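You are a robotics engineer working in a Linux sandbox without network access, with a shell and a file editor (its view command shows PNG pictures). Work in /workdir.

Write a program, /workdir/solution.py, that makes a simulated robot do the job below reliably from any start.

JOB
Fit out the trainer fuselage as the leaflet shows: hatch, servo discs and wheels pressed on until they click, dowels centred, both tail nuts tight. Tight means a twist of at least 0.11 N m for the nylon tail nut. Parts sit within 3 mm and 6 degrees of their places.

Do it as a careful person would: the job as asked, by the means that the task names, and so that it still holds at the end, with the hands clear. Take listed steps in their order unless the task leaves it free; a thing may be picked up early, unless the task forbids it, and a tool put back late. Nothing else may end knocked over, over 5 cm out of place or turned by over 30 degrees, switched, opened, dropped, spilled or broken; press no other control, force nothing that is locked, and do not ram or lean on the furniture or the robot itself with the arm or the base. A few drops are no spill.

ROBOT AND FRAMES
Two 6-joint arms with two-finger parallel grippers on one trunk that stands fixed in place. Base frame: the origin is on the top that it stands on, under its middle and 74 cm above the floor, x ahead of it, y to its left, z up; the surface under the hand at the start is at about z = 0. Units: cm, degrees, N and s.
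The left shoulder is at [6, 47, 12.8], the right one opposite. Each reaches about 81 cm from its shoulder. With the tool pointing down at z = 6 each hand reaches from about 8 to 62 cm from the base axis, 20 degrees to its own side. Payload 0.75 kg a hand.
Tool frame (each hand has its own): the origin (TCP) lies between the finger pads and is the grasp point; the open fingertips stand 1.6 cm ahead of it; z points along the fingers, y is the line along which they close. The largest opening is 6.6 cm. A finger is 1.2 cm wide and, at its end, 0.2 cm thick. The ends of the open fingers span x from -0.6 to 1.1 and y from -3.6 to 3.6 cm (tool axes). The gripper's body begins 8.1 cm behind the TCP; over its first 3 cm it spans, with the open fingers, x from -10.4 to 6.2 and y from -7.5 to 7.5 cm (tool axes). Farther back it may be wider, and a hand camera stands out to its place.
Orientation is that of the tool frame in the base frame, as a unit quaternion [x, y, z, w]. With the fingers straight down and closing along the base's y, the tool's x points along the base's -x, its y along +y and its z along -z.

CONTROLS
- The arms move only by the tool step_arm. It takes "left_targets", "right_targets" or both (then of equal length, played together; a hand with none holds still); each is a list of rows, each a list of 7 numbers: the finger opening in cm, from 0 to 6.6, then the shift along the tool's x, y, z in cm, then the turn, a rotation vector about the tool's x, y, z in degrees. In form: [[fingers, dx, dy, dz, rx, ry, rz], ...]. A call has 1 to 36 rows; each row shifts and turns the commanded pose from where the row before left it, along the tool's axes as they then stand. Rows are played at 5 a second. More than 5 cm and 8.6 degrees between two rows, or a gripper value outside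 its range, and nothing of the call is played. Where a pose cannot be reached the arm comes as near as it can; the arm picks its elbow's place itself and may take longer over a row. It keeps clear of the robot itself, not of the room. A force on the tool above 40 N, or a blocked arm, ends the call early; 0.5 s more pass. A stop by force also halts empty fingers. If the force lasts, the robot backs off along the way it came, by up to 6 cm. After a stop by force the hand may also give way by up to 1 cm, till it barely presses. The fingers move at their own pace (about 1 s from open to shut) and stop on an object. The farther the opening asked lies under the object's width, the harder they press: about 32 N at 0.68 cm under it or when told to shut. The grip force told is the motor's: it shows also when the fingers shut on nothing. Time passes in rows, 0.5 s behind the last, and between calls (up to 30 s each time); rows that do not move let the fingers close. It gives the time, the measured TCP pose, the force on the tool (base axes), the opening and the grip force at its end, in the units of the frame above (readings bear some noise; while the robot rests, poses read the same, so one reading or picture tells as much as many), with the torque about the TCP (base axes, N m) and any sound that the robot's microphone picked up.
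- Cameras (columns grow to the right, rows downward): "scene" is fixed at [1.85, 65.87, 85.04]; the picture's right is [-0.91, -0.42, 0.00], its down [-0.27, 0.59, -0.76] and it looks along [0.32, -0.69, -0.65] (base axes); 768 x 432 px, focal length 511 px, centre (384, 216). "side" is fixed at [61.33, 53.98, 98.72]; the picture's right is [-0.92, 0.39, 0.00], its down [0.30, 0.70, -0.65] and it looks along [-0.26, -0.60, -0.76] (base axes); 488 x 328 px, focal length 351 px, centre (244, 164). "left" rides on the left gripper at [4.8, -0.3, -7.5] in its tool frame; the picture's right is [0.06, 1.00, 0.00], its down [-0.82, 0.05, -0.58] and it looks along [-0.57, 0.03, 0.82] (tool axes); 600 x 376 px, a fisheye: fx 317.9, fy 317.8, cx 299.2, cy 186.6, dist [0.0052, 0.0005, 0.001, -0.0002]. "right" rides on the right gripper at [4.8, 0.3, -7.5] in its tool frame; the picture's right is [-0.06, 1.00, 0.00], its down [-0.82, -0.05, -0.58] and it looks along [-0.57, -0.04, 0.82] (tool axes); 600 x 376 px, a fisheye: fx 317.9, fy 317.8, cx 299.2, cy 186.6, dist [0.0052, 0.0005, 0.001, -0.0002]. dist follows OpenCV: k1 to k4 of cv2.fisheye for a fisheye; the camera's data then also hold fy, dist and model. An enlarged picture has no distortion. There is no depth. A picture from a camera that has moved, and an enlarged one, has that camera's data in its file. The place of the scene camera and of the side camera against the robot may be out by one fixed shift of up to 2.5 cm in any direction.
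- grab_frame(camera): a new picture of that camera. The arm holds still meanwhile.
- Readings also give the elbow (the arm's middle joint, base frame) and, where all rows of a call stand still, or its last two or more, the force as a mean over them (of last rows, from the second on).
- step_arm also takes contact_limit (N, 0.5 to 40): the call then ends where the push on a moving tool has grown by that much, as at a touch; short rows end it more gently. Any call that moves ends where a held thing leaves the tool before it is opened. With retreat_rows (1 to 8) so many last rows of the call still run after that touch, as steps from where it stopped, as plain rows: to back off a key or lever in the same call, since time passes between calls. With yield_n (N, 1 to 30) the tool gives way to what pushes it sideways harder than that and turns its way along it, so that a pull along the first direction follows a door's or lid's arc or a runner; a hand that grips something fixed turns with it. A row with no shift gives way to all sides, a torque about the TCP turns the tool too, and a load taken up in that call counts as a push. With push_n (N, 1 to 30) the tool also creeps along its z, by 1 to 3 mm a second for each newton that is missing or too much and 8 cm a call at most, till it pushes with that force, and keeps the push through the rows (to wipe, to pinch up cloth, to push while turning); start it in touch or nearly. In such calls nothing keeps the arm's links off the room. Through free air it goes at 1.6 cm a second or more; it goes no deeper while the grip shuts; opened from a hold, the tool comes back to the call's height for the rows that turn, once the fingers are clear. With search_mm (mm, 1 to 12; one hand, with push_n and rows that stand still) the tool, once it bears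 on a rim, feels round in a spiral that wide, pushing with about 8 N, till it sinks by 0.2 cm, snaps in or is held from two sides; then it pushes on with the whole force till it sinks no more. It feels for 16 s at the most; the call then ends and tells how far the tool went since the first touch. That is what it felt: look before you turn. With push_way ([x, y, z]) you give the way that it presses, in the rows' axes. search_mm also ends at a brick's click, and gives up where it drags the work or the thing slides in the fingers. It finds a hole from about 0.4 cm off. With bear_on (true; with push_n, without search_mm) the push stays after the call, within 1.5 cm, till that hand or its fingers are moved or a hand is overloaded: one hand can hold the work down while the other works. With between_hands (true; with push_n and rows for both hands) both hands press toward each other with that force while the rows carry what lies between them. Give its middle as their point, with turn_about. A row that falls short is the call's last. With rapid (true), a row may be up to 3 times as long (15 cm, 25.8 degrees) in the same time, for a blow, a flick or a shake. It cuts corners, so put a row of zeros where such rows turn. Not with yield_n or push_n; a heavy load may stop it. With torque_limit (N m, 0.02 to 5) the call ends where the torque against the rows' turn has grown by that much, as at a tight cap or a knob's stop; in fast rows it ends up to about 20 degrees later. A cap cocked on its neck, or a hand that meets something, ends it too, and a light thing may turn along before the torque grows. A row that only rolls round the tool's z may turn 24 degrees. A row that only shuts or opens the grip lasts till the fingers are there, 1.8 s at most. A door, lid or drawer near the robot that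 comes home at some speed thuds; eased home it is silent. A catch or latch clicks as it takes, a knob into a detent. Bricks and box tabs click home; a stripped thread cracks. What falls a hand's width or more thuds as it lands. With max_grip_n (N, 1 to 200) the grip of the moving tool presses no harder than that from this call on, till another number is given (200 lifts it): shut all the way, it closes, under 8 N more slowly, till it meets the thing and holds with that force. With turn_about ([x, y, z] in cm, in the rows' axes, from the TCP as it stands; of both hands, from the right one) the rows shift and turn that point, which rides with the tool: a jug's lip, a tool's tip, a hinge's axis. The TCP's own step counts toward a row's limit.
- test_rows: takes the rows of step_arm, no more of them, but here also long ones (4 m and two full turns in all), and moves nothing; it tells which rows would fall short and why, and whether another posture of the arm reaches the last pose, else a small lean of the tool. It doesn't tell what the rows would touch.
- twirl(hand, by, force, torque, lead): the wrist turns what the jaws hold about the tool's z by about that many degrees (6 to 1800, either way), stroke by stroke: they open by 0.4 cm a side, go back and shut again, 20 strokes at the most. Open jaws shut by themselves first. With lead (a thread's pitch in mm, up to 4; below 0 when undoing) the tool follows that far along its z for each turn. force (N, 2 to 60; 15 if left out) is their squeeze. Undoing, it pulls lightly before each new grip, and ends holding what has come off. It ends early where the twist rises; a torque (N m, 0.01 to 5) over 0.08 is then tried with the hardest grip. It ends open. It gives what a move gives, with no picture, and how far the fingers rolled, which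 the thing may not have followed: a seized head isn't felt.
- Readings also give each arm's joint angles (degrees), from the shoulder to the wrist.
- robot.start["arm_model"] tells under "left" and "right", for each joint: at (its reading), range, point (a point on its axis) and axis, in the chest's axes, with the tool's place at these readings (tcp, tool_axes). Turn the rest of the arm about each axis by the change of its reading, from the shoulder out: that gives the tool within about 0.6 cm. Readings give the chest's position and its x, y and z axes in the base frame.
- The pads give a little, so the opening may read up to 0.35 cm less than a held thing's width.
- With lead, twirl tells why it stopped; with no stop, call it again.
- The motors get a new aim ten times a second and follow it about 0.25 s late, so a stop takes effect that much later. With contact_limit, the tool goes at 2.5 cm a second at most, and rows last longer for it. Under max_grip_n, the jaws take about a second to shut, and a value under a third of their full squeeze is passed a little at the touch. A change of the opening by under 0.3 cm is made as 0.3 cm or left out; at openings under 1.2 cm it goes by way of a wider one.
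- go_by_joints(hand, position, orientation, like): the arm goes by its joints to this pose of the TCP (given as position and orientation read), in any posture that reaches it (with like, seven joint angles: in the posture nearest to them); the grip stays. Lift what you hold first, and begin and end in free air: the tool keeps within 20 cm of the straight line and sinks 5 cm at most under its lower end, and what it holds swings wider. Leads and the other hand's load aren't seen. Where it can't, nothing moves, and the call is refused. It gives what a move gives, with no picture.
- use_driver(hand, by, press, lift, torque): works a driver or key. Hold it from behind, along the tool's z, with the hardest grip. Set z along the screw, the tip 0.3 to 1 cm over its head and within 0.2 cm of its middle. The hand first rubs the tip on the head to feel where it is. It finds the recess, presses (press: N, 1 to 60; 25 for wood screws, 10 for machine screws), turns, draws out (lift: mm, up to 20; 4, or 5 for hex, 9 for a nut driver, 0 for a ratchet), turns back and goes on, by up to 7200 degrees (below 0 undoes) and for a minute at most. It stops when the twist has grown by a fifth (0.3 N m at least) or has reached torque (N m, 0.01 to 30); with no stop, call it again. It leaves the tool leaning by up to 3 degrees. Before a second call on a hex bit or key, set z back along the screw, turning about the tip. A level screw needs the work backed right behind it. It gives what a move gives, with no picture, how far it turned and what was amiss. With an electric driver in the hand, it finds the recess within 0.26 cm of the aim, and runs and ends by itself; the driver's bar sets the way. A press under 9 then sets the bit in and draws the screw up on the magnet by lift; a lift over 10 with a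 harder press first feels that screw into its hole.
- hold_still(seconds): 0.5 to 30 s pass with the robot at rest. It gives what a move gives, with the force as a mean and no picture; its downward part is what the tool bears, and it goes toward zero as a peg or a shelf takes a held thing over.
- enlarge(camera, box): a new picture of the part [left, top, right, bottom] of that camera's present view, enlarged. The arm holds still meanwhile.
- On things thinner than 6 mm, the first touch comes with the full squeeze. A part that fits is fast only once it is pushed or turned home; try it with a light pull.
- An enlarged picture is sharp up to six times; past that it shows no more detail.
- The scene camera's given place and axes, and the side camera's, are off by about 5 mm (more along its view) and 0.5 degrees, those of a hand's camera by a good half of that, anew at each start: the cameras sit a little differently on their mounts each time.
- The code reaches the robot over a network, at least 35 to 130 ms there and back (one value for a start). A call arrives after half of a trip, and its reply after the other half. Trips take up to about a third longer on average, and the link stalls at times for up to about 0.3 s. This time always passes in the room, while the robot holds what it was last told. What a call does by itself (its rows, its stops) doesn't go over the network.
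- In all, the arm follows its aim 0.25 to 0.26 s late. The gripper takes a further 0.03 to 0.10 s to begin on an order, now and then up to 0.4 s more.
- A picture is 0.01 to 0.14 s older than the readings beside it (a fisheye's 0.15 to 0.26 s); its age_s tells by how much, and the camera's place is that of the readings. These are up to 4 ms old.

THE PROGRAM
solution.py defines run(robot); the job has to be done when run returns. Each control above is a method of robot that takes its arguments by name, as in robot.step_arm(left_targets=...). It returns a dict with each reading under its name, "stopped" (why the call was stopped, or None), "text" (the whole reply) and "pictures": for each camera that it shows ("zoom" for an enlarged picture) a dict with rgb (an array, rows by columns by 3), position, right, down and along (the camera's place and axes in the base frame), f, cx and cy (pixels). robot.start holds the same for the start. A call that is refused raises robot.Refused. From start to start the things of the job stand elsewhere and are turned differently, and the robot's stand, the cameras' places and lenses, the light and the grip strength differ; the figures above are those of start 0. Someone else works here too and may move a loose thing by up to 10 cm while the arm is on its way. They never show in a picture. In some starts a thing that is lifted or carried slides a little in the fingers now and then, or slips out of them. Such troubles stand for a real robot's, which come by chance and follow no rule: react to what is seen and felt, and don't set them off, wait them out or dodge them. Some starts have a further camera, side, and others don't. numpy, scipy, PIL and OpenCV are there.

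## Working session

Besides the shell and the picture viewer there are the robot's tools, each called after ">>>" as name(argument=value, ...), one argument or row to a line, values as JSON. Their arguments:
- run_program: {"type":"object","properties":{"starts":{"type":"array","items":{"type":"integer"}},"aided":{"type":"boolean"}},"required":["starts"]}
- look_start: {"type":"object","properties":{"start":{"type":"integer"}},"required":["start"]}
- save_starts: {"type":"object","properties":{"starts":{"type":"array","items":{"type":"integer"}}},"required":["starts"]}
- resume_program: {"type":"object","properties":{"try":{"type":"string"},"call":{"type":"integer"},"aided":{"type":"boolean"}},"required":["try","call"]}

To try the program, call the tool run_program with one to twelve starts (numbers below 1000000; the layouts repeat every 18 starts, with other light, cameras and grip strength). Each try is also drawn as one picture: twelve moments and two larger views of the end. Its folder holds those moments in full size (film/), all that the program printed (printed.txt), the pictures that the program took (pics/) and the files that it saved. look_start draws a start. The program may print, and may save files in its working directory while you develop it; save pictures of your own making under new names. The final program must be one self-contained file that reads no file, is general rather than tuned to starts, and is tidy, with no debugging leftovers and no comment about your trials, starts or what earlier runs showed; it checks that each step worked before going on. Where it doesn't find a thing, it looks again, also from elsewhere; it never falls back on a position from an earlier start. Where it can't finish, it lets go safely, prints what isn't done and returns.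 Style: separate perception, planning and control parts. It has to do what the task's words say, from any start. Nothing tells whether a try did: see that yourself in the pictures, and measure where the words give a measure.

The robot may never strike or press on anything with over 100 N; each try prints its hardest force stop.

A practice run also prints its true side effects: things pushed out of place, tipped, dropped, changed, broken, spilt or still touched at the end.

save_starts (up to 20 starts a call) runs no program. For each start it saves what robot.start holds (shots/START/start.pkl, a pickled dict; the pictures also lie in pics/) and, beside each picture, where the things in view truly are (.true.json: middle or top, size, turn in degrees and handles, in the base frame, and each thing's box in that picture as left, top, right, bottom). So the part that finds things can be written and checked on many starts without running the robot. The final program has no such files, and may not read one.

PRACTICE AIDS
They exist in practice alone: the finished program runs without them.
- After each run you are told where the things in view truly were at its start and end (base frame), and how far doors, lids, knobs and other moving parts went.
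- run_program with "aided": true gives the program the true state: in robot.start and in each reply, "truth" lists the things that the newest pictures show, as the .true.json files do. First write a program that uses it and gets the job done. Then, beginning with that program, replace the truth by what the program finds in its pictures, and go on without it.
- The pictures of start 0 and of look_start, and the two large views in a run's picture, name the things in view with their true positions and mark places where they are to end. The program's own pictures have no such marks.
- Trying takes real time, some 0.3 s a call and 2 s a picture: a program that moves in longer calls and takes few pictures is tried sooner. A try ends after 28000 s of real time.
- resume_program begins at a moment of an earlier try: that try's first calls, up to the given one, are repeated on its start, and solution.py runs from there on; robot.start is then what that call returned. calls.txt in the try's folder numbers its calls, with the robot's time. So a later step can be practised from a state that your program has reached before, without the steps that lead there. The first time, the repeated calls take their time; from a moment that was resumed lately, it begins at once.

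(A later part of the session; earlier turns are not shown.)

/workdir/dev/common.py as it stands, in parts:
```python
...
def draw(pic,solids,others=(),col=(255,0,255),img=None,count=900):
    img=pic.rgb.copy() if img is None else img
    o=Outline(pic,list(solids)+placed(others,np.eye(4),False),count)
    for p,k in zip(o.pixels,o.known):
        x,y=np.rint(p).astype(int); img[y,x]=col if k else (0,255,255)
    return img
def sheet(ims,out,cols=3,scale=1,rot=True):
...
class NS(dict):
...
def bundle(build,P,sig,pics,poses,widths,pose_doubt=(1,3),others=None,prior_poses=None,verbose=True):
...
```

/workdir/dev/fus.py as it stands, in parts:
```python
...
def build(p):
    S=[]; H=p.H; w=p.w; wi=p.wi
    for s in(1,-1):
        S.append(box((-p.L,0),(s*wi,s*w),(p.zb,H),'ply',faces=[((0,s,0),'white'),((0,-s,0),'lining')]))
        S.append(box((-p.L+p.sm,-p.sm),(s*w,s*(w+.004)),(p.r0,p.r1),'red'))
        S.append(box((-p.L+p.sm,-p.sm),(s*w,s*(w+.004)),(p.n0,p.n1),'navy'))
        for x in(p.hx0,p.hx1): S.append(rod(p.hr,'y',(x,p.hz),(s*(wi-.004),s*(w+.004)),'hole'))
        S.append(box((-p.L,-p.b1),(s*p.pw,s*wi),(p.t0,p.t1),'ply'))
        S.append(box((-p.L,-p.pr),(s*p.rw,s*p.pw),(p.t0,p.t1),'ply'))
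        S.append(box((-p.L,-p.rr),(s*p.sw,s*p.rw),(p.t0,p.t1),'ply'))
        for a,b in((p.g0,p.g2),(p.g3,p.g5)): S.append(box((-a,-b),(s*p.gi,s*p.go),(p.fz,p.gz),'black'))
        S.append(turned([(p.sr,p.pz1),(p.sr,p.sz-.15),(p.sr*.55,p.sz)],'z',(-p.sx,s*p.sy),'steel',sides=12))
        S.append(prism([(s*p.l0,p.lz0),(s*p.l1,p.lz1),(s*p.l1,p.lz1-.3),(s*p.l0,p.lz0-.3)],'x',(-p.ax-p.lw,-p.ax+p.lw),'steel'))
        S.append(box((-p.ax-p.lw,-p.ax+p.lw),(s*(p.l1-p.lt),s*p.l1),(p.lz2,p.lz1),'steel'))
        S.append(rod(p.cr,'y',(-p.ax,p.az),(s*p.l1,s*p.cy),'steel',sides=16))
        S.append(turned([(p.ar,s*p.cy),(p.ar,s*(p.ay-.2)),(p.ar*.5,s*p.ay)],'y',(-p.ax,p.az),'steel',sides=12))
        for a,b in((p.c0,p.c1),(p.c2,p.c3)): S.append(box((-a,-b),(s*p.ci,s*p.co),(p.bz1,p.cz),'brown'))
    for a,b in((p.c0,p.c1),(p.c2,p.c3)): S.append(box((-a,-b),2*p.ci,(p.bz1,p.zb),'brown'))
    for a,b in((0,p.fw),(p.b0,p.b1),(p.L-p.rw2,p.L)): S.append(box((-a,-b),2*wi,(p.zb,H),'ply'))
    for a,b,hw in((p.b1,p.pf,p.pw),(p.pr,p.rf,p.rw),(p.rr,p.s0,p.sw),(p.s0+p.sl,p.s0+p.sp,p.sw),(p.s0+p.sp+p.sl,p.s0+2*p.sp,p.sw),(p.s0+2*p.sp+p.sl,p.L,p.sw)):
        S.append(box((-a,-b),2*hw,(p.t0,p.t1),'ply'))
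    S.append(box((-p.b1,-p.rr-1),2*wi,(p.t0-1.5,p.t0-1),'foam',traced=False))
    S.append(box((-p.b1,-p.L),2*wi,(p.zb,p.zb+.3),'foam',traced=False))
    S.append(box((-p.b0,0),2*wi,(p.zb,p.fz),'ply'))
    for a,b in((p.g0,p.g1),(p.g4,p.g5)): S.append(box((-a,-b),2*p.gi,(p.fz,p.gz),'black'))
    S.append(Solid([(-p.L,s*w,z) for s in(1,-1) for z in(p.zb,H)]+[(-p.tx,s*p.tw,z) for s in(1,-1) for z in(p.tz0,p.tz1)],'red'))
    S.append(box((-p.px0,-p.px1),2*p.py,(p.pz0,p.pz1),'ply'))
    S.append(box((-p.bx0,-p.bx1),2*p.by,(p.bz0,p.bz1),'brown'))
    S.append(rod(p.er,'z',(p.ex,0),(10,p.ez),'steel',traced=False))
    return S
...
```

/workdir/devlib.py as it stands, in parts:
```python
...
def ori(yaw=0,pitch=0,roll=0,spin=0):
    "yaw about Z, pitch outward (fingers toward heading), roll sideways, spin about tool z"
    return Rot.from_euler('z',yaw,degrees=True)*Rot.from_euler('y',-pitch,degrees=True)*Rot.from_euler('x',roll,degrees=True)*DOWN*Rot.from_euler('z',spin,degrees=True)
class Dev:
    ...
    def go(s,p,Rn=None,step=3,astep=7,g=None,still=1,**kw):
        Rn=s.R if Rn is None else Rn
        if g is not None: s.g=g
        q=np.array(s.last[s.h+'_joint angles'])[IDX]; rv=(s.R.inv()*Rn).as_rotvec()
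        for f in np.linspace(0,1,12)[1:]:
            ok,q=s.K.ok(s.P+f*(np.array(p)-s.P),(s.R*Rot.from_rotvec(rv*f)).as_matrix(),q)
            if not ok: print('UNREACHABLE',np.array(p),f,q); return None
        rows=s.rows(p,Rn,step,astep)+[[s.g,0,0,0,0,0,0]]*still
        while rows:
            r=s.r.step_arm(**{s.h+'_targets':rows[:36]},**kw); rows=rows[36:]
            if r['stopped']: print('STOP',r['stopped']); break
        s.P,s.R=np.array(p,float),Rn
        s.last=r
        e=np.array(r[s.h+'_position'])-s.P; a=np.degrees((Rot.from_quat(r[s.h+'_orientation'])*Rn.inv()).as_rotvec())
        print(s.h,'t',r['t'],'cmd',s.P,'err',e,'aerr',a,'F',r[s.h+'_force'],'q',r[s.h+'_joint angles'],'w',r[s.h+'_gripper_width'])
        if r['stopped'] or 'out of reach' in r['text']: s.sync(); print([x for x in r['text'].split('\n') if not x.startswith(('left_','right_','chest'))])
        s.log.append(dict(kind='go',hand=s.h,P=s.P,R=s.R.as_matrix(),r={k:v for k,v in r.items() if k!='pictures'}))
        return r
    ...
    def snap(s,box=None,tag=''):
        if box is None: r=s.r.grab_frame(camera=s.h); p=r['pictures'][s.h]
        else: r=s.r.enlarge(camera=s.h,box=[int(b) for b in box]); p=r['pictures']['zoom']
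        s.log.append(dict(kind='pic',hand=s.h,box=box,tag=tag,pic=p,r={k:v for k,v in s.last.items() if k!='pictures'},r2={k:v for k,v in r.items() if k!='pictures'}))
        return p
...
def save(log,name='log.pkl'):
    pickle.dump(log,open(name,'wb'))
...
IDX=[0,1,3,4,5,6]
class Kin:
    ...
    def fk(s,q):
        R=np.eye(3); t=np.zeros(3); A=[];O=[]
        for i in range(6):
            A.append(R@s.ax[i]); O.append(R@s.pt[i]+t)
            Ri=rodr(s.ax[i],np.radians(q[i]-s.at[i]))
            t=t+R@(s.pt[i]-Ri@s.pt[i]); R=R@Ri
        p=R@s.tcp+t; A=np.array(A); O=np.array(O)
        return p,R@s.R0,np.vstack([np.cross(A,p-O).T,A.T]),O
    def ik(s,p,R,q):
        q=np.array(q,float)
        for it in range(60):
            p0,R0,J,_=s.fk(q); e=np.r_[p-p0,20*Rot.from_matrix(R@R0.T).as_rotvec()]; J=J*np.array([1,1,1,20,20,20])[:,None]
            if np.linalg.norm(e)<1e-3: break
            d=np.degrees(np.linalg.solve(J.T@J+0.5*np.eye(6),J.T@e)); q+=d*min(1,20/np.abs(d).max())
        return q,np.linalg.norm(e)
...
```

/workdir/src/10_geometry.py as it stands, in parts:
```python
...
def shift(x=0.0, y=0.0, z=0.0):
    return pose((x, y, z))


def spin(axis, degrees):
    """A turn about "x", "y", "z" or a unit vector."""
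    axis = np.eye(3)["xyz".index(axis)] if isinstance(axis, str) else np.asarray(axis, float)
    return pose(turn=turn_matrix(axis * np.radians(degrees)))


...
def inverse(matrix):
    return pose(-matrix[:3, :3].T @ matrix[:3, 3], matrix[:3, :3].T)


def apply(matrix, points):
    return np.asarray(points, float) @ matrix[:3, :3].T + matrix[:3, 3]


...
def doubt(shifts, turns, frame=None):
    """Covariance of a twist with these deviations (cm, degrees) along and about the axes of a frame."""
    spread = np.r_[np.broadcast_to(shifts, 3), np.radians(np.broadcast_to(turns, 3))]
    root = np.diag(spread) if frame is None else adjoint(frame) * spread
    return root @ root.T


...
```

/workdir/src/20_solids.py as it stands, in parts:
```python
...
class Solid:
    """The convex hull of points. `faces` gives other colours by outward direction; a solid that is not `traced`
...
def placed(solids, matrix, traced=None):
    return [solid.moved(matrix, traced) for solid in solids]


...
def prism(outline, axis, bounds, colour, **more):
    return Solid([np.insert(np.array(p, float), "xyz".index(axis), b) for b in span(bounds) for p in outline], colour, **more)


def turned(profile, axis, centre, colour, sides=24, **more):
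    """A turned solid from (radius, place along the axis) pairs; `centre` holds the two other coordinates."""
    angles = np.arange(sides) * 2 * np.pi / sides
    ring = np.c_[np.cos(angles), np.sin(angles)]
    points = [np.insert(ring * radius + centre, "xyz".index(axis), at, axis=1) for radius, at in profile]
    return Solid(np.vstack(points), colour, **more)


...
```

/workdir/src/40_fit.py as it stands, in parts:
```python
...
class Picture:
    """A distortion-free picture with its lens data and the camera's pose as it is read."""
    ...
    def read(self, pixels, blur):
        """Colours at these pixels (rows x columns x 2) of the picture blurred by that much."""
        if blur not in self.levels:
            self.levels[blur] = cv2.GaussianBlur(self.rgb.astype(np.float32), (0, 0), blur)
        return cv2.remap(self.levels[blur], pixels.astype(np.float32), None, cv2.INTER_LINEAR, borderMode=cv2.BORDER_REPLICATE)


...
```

View /workdir/v/a.png

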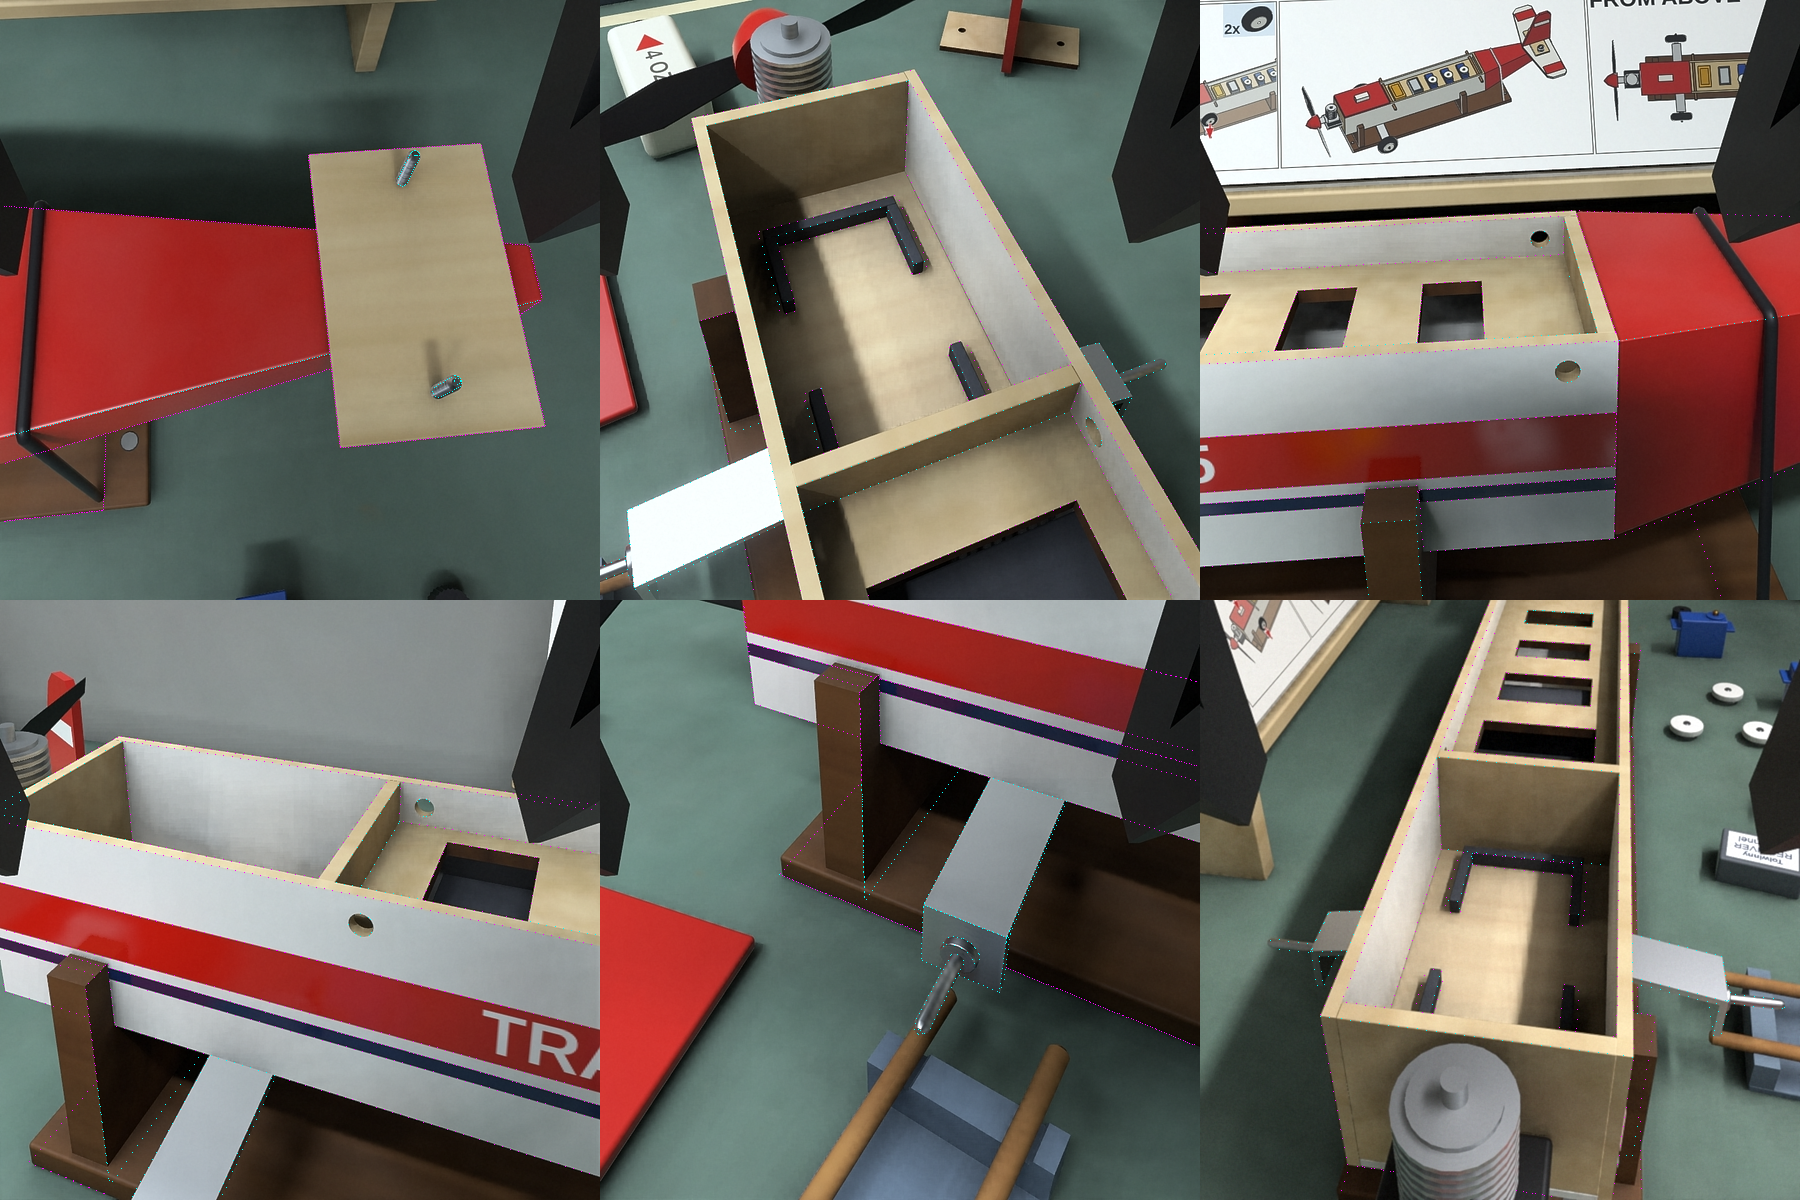

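```bash
cd /workdir; python3 - <<'E'
s=open('dev/fus.py').read()
s=s.replace("(p.t0,p.t1),'ply')","(p.t0,p.t1),'brown',faces=[((0,0,1),'ply')])")
s=s.replace("S.append(box((-p.b1,-p.rr-1),2*wi,(p.t0-1.5,p.t0-1),'foam',traced=False))","S.append(box((-p.b1,-p.pr-1),2*wi,(p.zb,p.k1),'foam',traced=False)); S.append(box((-p.pr-1,-p.rr-1),2*wi,(p.zb,p.k2),'foam',traced=False))")
s=s.replace("er=1.4,","k1=10.2,k2=10.8,er=1.4,")
open('dev/fus.py','w').write(s)
E
cat > dev/fus2.py <<'E'
__name__='x'; exec(open('/workdir/dev/fus.py').read())
L=[l for l in pickle.load(open('runs/006_start0/log.pkl','rb')) if l['kind']=='pic' and l['box']]
pics=[Picture(l['pic']) for l in L]
P1,poses=pickle.load(open('dev/fus.pkl','rb'))
k=39/38.85
for n,v in P1.items():
    isz=n in('H','zb','r0','r1','n0','n1','hz','t0','t1','fz','gz','sz','pz0','pz1','lz0','lz1','lz2','az','cz','bz0','bz1','tz0','tz1','ez')
    P[n]=(v-13.5)*k+13.5 if isz else v*k
for i,T in enumerate(poses):
    C=inverse(T); C[:3,3]=(C[:3,3]-[0,0,13.5])*k+[0,0,13.5]; poses[i]=inverse(C)
P.update(L=39,t0=11.3,pz0=13.2,pz1=13.5,c0=3.25,c1=4.75,g0=2.05,g1=2.55,g4=10.7,g5=11.2,gi=2.1,go=2.6,fz=8.6,gz=9.4,bz0=0.2,bz1=1.2,bx0=1.5,bx1=45.5,sr=.2,sm=0.001)
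sig={'*':.1,'H':0,'L':0,'er':0,'ex':0,'ez':0,'l0':0,'k1':0,'k2':0,'sm':0,'bx1':1}
P,poses=bundle(build,P,sig,pics,poses,[3,3,2.5,2,2,1.5,1,1,1])
pickle.dump((dict(P),poses),open('dev/fus2.pkl','wb'))
ims=[]
for k,(x,y) in [(5,(200,250)),(11,(0,150)),(12,(300,200)),(15,(200,130)),(16,(230,130)),(18,(150,130)),(9,(50,300)),(0,(330,0))]:
    p=pics[k]; q=copy.copy(p); q.rgb=cv2.resize(p.rgb[y:y+260,x:x+260],None,fx=2,fy=2,interpolation=cv2.INTER_CUBIC); q.f*=2; q.centre=(p.centre-[x,y]+.5)*2-.5; q.size=np.array([520,520])
    ims.append(draw(q,placed(build(P),poses[k]),count=400))
sheet(ims,'v/a.png',4,0.9)
E
python3 dev/fus2.py
```

```text
quality [0.93 0.84 0.8  0.77 0.81 0.84 0.78 0.83 0.89 0.87 0.84 0.81 0.84 0.88 0.88 0.84 0.86 0.74 0.75 0.78]
w=4.015, wi=3.601, zb=6.490, r0=9.221, r1=11.118, n0=8.375, n1=8.818, hx0=-13.392, hx1=-37.601, hr=0.353, hz=12.607, b0=11.999, b1=12.491, fw=0.491, rw2=0.500, pw=2.645, rw=2.295, sw=2.048, pf=14.447, pr=17.542, rf=19.551, rr=22.439, s0=24.452, sl=2.091, sp=4.402, t0=11.403, t1=11.903, g0=2.095, g1=2.483, g2=5.227, g3=8.457, g4=10.693(±0.02), g5=11.189, gi=2.106, go=2.645, fz=8.712, gz=9.374, sr=0.202, sz=15.890(±0.03), sx=55.464, sy=3.345, pz0=13.528(±0.02), pz1=13.549(±0.02), px0=52.411, px1=58.500, py=4.570, l1=8.510, lz0=6.595, lz1=5.629, lz2=3.501, lw=1.106, lt=0.305, ax=9.490, az=4.487, cr=0.492, cy=8.791, ar=0.190, ay=11.006, c0=3.244, c1=4.737, c2=31.744, c3=33.256, ci=4.020, co=5.202, cz=8.984, bz0=0.566, bz1=1.439, bx0=1.519, bx1=45.513, by=5.496, tx=59.440, tw=0.893, tz0=11.193(±0.03), tz1=13.302(±0.03)
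```

View /workdir/v/a.png

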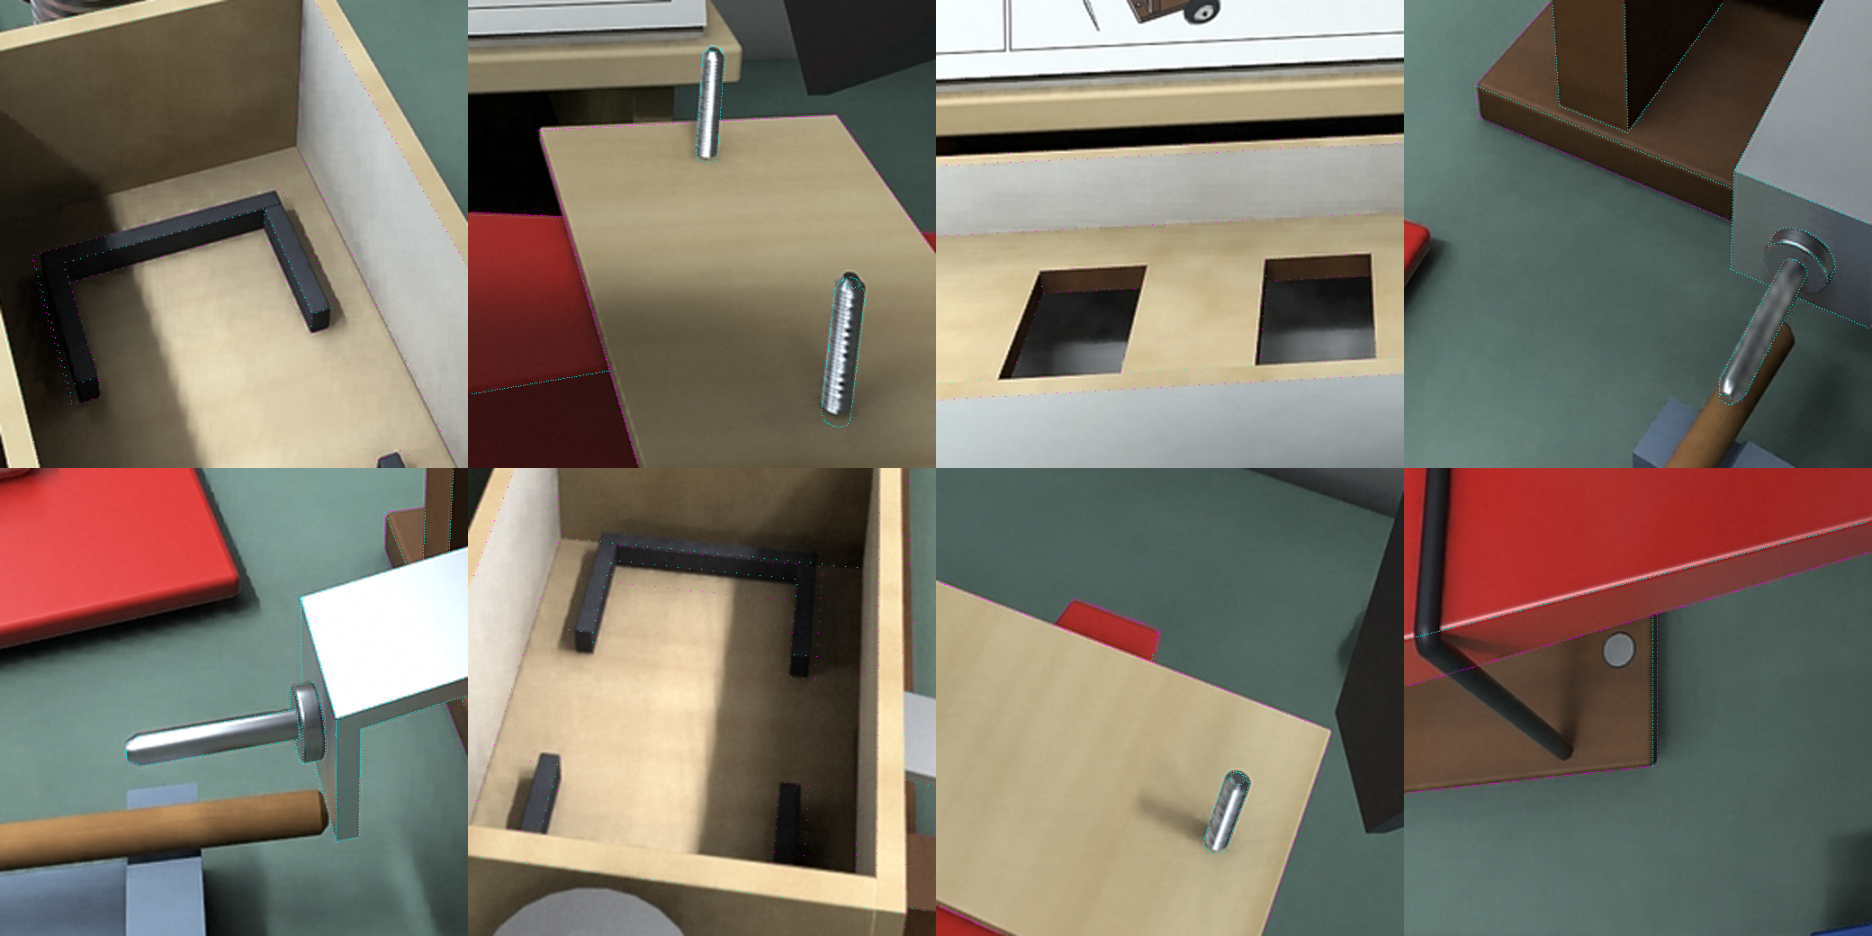

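```bash
cd /workdir; cat > dev/parts.py <<'E'
exec(open('/workdir/dev/common.py').read())
def servo(p):
    return [box(2,2*p.l,(0,p.h),'blue',p.r), box(2*p.fw,5.4,(p.f0,p.f1),'blue'), rod(p.br,'z',(0,p.y),(p.h-.1,p.bh),'blue'),
            turned([(p.sr,p.bh),(p.sr,4.12),(p.sr-.06,4.2)],'z',(0,p.y),'brass',sides=12)]
def disc(p):
    return [turned([(1.2-p.c,p.z0),(1.2,p.z0+p.c),(1.2,p.z1-p.c),(1.2-p.c,p.z1)],'z',(0,0),'white',sides=32), rod(p.hr,'z',(0,0),(0,p.z0),'white'),
            turned([(p.sr,p.z1),(p.sr*.8,p.top)],'z',(0,0),'steel',sides=16)]
def nut(p): return [rod(p.r,'z',(0,0),(0,p.h),'black'), rod(p.hr,'z',(0,0),(p.h-.1,p.h+.004),'hole',sides=16)]
def pack(p): return [box(3,2*p.l,(0,p.h),'yellow',p.r)]
def receiver(p): return [box(2.8,2*p.l,(0,p.h),'slate',p.r),box(2*p.a,2*p.b,(p.h-.1,p.h+p.t),'white')]
def tailplane(p):
    o=[(p.x0,0)]+[(x,s*y) for s in(1,-1) for x,y in((p.x1,p.y1),(p.x2,13),(p.x3,13),(p.x4,p.y4))]
    S=[prism(o,'z',(0,.6),'white')]
    for s in(1,-1):
        S.append(prism([(p.a0,s*p.b0),(p.a1,s*p.b1),(p.a2,s*p.b1),(p.a3,s*p.b0)],'z',(.5,.604),'red'))
        S.append(rod(p.hr,'z',(0,s*p.hy),(.5,.604),'hole',sides=16))
    return S
def tank(p):
    return [box(2*p.l,4,(0,3.8),'cream',p.r),rod(p.cr,'x',(0,p.cz),(p.l,p.l+p.cl),'black'),prism([(p.t0,0),(p.t1,p.tw),(p.t1,-p.tw)],'z',(3.7,3.804),'red')]+[rod(p.pr,'x',(s*p.py,p.pz),(p.l,p.pl),'brass',sides=8) for s in(1,-1)]
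def hatch(p):
    return [box(12.4,2*p.w,(p.z0,p.z1),'red',p.r),box((p.kx-p.kl,p.kx+p.kl),2*p.kw,(p.z1-.1,p.top),'white',p.kr),box(10.8,6.9,(0,p.z0),'ply',traced=False)]
def fin(p):
    o=[(p.x0,p.t),(p.x1,p.z1),(p.x2,11.2),(p.x3,11.2),(p.x4,p.z4),(p.x5,p.t)]
    return [box((p.b0,p.b1),9,(0,p.t),'ply'),prism(o,'y',2*p.w,'red'),box((p.s0,p.s1),2*p.w+.008,(p.sz0,p.sz1),'white')]+[rod(p.hr,'z',(0,s*p.hy),(0.1,p.t+.004),'hole',sides=16) for s in(1,-1)]
def wheel(p,T=np.eye(4)):
    prof=[(p.R-p.a+p.a*np.cos(t),p.w*np.sin(t)) for t in np.radians(np.arange(-90,91,22.5))]
    return [Solid(apply(T,s.points),s.colour) for s in [turned(prof,'y',(0,0),'black',sides=24),rod(p.hr,'y',(0,0),2*p.w+.01,'lining'),rod(p.r,'y',(0,0),2*p.w+.02,'hole',sides=12)]]
def wheels(p):
    return wheel(p,shift(p.d,0,p.z))+wheel(p,shift(-p.d,0,p.z))+[box(2*p.bl,2*p.bw,(0,p.bz),'rack')]
def dowels(p):
    S=[turned([(.22,-5.8),(.3,-5.68),(.3,5.68),(.22,5.8)],'y',(s*p.d,p.z),'beech',sides=12) for s in(1,-1)]+[box(2*p.bw,2*p.bl,(0,p.bz),'rack')]
    for s in(1,-1):
        S.append(box(2*p.bw,(s*p.y0,s*p.bl),(0,p.z-.3),'rack'))
        for a,b in((-p.bw,-p.d-.35),(-p.d+.35,p.d-.35),(p.d+.35,p.bw)): S.append(box((a,b),(s*p.y0,s*p.bl),(0,p.z1),'rack'))
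    return S
M={
'servo':(servo,dict(l=2,h=3.6,r=.1,fw=.9,f0=2.6,f1=2.85,br=.75,y=1,bh=3.75,sr=.22),(24.6,-38.7,0,89)),
'disc':(disc,dict(c=.07,z0=.4,z1=.8,hr=.6,sr=.3,top=.9),(30.9,-39.3,0,0)),
'nut':(nut,dict(r=.88,h=1.1,hr=.23),(33.5,-54.9,0,0)),
'pack':(pack,dict(l=2.6,h=2.8,r=.3),(27.3,-24.6,0,73)),
'receiver':(receiver,dict(l=2.25,h=1.8,r=.15,a=1.05,b=1.85,t=.004),(31.6,-19,0,79)),
'tailplane':(tailplane,dict(x0=4.3,x1=1.8,y1=12,x2=.8,x3=-2.3,x4=-3.3,y4=12,a0=2.2,a1=1.7,a2=-3.1,a3=-3.1,b0=8.8,b1=11.5,hr=.25,hy=3.3),(25.3+.5*.17,-65.3-.5,1.8,80)),
'tank':(tank,dict(l=4.2,r=.5,cr=.85,cz=2.1,cl=.5,t0=2.6,t1=1.2,tw=.85,pr=.15,py=.4,pz=2.2,pl=5.6),(38.7+.08,19-.7,0,97)),
'hatch':(hatch,dict(w=4,z0=.5,z1=.9,r=.1,kx=0,kl=1.6,kw=.7,top=2.2,kr=.3),(30.8,5.4,0,96)),
'fin':(fin,dict(x0=4.4,x1=.5,z1=10.2,x2=-.6,x3=-2.9,x4=-4,z4=10,x5=-4,t=.4,b0=-1.9,b1=1.9,w=.25,s0=-3.5,s1=1.2,sz0=6,sz1=7.4,hr=.25,hy=3.3),(61.1,17.4,0,58)),
'dowel':(dowels,dict(d=1.6,z=1.9,bw=2.8,bl=4.2,bz=.3,y0=3.2,z1=1.9),(29.75,-7.8,0,85)),
'wheels':(wheels,dict(R=2.8,a=1,w=.95,hr=1.5,r=.22,d=4.6,z=3.1,bl=8,bw=1.8,bz=.3),(16.5,19.5,0,100)),
}
if __name__=='__main__':
    LL=[l for l in pickle.load(open('runs/007_start0/log.pkl','rb')) if l['kind']=='pic' and l['box']]
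    ims=[]; out={}
    for name in sys.argv[1:]:
        build,P,(x,y,z,a)=M[name]; pics=[Picture(l['pic']) for l in LL if l['tag']==name]; poses=[]; pri=[]
        for pic in pics:
            g=inverse(pic.camera)@shift(x,y,z)@spin('z',a); cov=doubt(.6,2.5)+(doubt([1.5,1.5,0],[0,0,15],g) if name=='wheels' else 0)
            t=time.time(); r=fit([pic],build(NS(P)),g,cov); poses.append(r.pose); pri.append((g,cov)); print(name,round(r.quality,2),r.count,round(r.surprise,1),round(time.time()-t,2))
        P,poses=bundle(build,P,{'*':.15,'t':0 if name=='receiver' else .1},pics,poses,[10,8,6,5,4,3,2,1.5,1,1] if name in('fin','tailplane','wheels','dowel') else [6,5,4,3,2,1.5,1,1],prior_poses=pri)
        ims+=[draw(p,placed(build(P),T),count=300) for p,T in zip(pics,poses)][:3]
        pickle.dump((dict(P),poses),open(f'dev/{name}.pkl','wb'))
    sheet(ims,'v/a.png',6,.53)
E
python3 dev/parts.py servo disc nut pack receiver tailplane tank hatch fin dowel wheels
```

```text
servo 0.73 459 3.0 0.18
servo 0.66 588 1.8 0.17
servo 0.69 635 1.7 0.19
quality [0.89 0.86 0.83]
l=2.000, h=3.607, r=0.151, fw=0.949, f0=2.635, f1=2.828, br=0.788, y=0.993, bh=3.788, sr=0.274
disc 0.86 561 1.6 0.16
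disc 0.83 519 2.4 0.15
disc 0.52 451 1.4 0.12
quality [0.91 0.91 0.8 ]
c=0.040, z0=0.382(±0.08), z1=0.837(±0.08), hr=0.600(±0.15), sr=0.305, top=0.919(±0.08)
nut 0.33 456 1.6 0.11
nut 0.45 512 1.6 0.12
nut 0.59 438 1.9 0.11
quality [0.37 0.54 0.8 ]
r=0.896, h=1.083(±0.02), hr=0.236
pack 0.73 416 2.7 0.05
pack 0.71 455 3.7 0.06
pack 0.83 450 0.9 0.08
quality [0.74 0.87 0.89]
l=2.595, h=2.797, r=0.373
receiver 0.58 642 3.9 0.15
receiver 0.54 707 2.4 0.13
receiver 0.52 665 2.0 0.13
quality [0.58 0.69 0.68]
l=2.248, h=1.895, r=0.177, a=1.103, b=1.899
tailplane 0.52 884 4.0 0.16
tailplane 0.49 1122 3.0 0.16
tailplane 0.56 927 3.9 0.14
tailplane 0.57 915 4.0 0.14
quality [0.98 0.93 0.98 0.98]
x0=4.296(±0.05), x1=2.095(±0.05), y1=12.001(±0.02), x2=0.879(±0.06), x3=-2.499(±0.05), x4=-3.310(±0.05), y4=12.187(±0.03), a0=1.976(±0.05), a1=1.973(±0.05), a2=-3.195(±0.05), a3=-3.197(±0.05), b0=8.608, b1=11.396, hr=0.257(±0.04), hy=3.251(±0.03)
tank 0.58 537 1.0 0.1
tank 0.58 596 2.1 0.09
tank 0.48 525 2.9 0.11
quality [0.93 0.84 0.71]
l=4.296, r=0.616, cr=0.870, cz=2.381, cl=0.496, t0=2.411, t1=1.010, tw=0.797, pr=0.157, py=0.404, pz=2.354, pl=5.657
hatch 0.83 595 2.0 0.12
hatch 0.85 521 1.2 0.1
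hatch 0.8 479 2.2 0.11
quality [0.97 0.97 0.88]
w=3.997, z0=0.454(±0.09), z1=0.962(±0.09), r=0.184(±0.02), kx=-0.114, kl=1.702, kw=0.793, top=2.198(±0.09), kr=0.263(±0.03)
fin 0.44 655 3.3 0.1
fin 0.44 760 6.5 0.12
fin 0.48 764 3.0 0.09
quality [0.9  0.89 0.91]
x0=4.493(±0.05), x1=0.207(±0.05), z1=10.336(±0.04), x2=-0.835(±0.05), x3=-3.240(±0.05), x4=-4.083(±0.05), z4=9.961(±0.03), x5=-3.514(±0.05), t=0.029, b0=-1.663(±0.05), b1=2.435(±0.05), w=0.269, s0=-3.594(±0.04), s1=0.921(±0.04), sz0=6.617, sz1=8.086, hr=0.146(±0.05), hy=3.353(±0.06)
dowel 0.51 931 4.5 0.14
dowel 0.47 748 3.9 0.12
dowel 0.49 816 1.4 0.17
quality [0.72 0.77 0.72]
d=1.611, z=1.592, bw=2.524, bl=4.021, bz=0.007, y0=3.013, z1=1.438
wheels 0.58 672 1.3 0.16
wheels 0.5 884 2.2 0.17
wheels 0.45 944 2.9 0.18
quality [0.8  0.82 0.87]
R=2.875(±0.03), a=0.646, w=0.895, hr=1.539, r=0.261(±0.02), d=4.474(±0.04), z=2.895(±0.03), bl=7.500(±0.07), bw=1.900, bz=0.008
```

View /workdir/v/a.png

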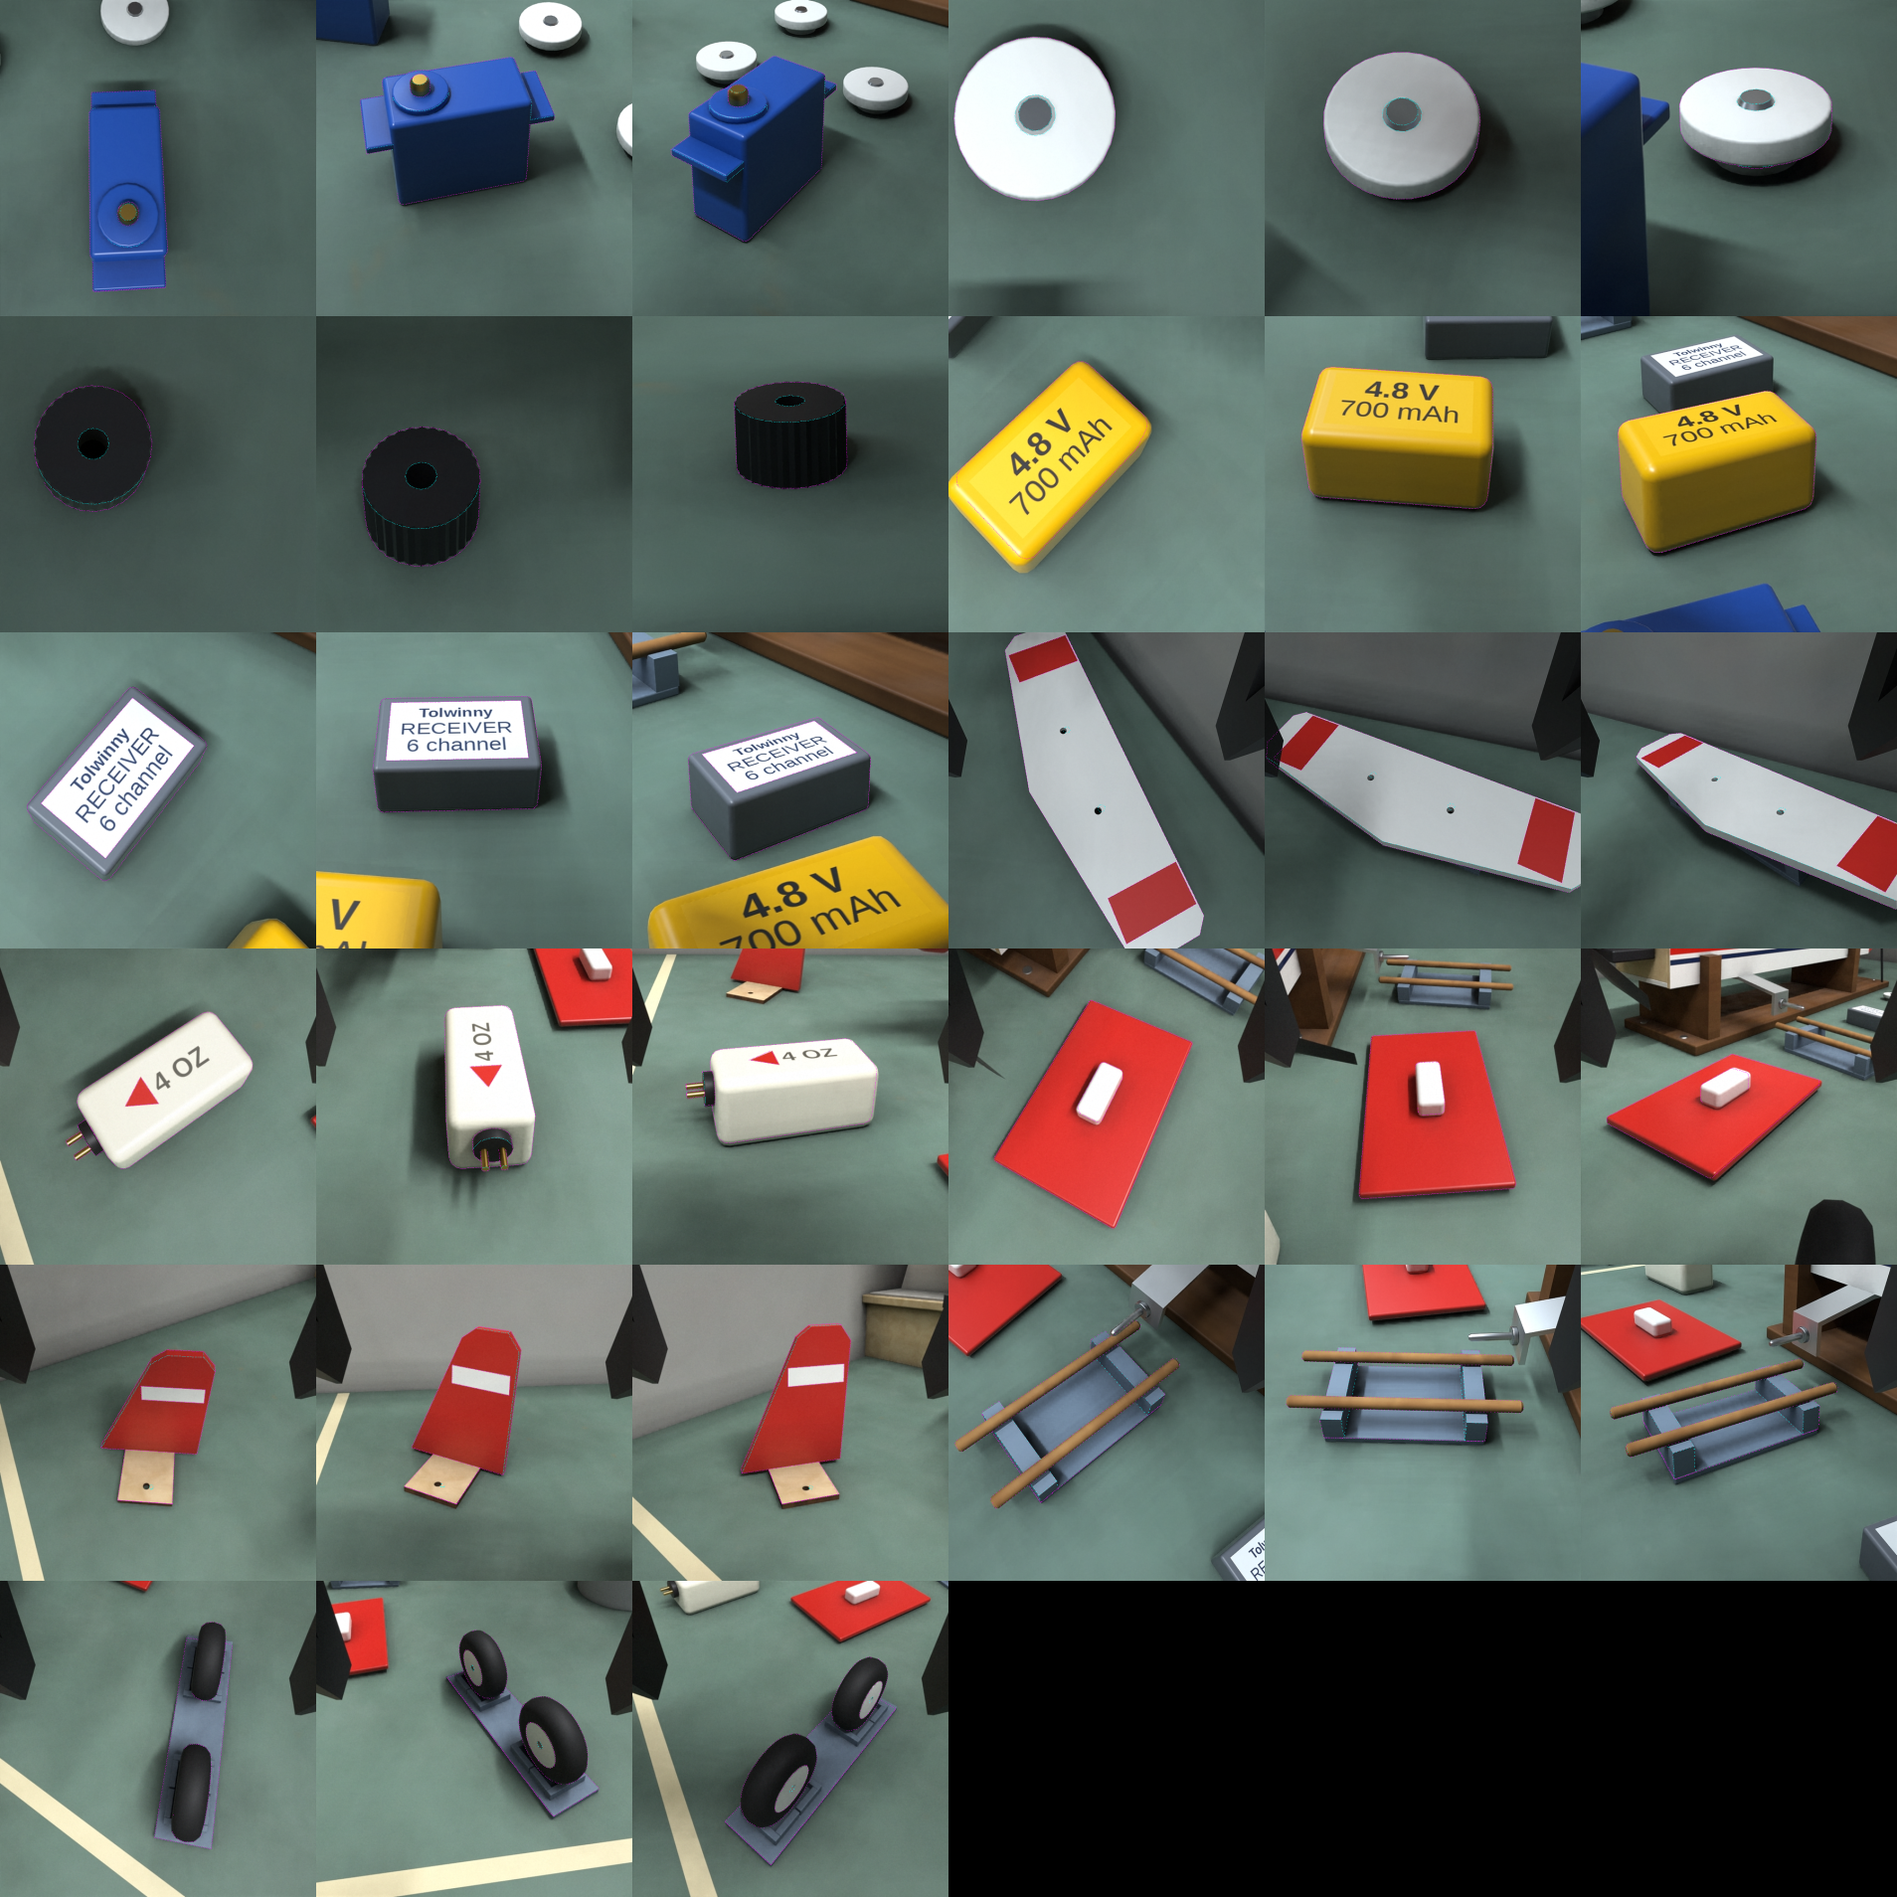

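```bash
cd /workdir; cat > body.py <<'E'
def run(robot):
    log=[]
    a=Dev(robot,'right',log); b=Dev(robot,'left',log)
    for h in (b,a):
        h.go([30,h.P[1],30],ori(0,40))
        for g in [6.6,5,3.5,2,1,0]:
            h.go(h.P,g=g,still=5)
            h.snap([0,0,600,376],tag='finger'); h.snap([170,70,430,330],tag='finger')
            if g in(6.6,2): h.snap(tag='finger')
        h.go(h.P,g=6.6,still=5)
    def joint(h,q,**kw):
        p,R,_,_=h.K.fk(q); r=h.go(p,Rot.from_matrix(R),**kw); log[-1]['qc']=q.copy()
    a.go([42,-30,24],ori(10,0)); a.go([43,-30,19],ori(10,0))
    q0=a.K.ik(a.P,a.R.as_matrix(),np.array(a.last['right_joint angles'])[IDX])[0]
    for d in list(np.arange(0,1.6,.2))+list(np.arange(1.6,-1.6,-.2))+list(np.arange(-1.6,1.61,.2)):
        joint(a,q0+d*np.array([1,-1,1,1,1,1]))
        a.snap([190,10,410,230],tag='wave')
    for k in range(4): a.go(a.P,still=5)
    a.snap([190,10,410,230],tag='wave')
    save(log)
E
cat devlib.py body.py | sed 's/^        print(s.h,/        if 0: print(s.h,/' > solution.py
```

```text
(no output)
```

>>> run_program(
  starts=[0],
)

```text
start 0: the program ran to its end; ended at 87 s after 133 calls; force stops 0; side effects: none; picture: runs/008_start0/film.png
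truly, at the start (base frame, cm): fuel tank middle [38.7, 19.0, 1.9], turned -83.0 degrees; receiver pack middle [27.3, -24.6, 1.4], turned -107.0 degrees; radio receiver middle [31.6, -19.0, 0.9], turned -101.0 degrees; tray servo middle [21.3, -30.7, 2.1], turned -113.0 degrees; tray servo middle [24.6, -38.7, 2.1], turned -91.0 degrees; tray servo middle [32.5, -47.5, 2.1], turned -87.0 degrees; wing dowel middle [29.9, -6.2, 1.9], turned -95.0 degrees; wing dowel middle [29.6, -9.4, 1.9], turned -95.0 degrees; tailplane middle [25.3, -65.3, 2.1], turned -100.0 degrees; tail fin middle [61.1, 17.4, 5.6], turned -122.0 degrees; tank hatch middle [30.8, 5.4, 1.1], turned -84.0 degrees; servo disc middle [29.3, -33.5, 0.5], turned -83.0 degrees; servo disc middle [34.6, -33.6, 0.5], turned -89.0 degrees; servo disc middle [30.9, -39.3, 0.5], turned -101.0 degrees; nylon tail nut middle [33.5, -54.9, 0.6], turned -64.0 degrees; nylon tail nut middle [19.2, -47.1, 0.6], turned -58.0 degrees
truly, at the end (base frame, cm): fuel tank middle [38.7, 19.0, 1.9], turned -83.0 degrees; receiver pack middle [27.3, -24.6, 1.4], turned -107.0 degrees; radio receiver middle [31.6, -19.0, 0.9], turned -101.0 degrees; tray servo middle [21.3, -30.7, 2.1], turned -113.0 degrees; tray servo middle [24.6, -38.7, 2.1], turned -91.0 degrees; tray servo middle [32.5, -47.5, 2.1], turned -87.0 degrees; wing dowel middle [29.9, -6.2, 1.9], turned -95.0 degrees; wing dowel middle [29.6, -9.4, 1.9], turned -95.0 degrees; tailplane middle [25.3, -65.3, 2.1], turned -100.0 degrees; tail fin middle [61.1, 17.4, 5.6], turned -122.0 degrees; tank hatch middle [30.8, 5.4, 1.1], turned -84.0 degrees; servo disc middle [29.3, -33.5, 0.5], turned -83.0 degrees; servo disc middle [34.6, -33.6, 0.5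], turned -89.0 degrees; servo disc middle [30.9, -39.3, 0.5], turned -101.0 degrees; nylon tail nut middle [33.5, -54.9, 0.6], turned -64.0 degrees; nylon tail nut middle [19.2, -47.1, 0.6], turned -58.0 degrees
```

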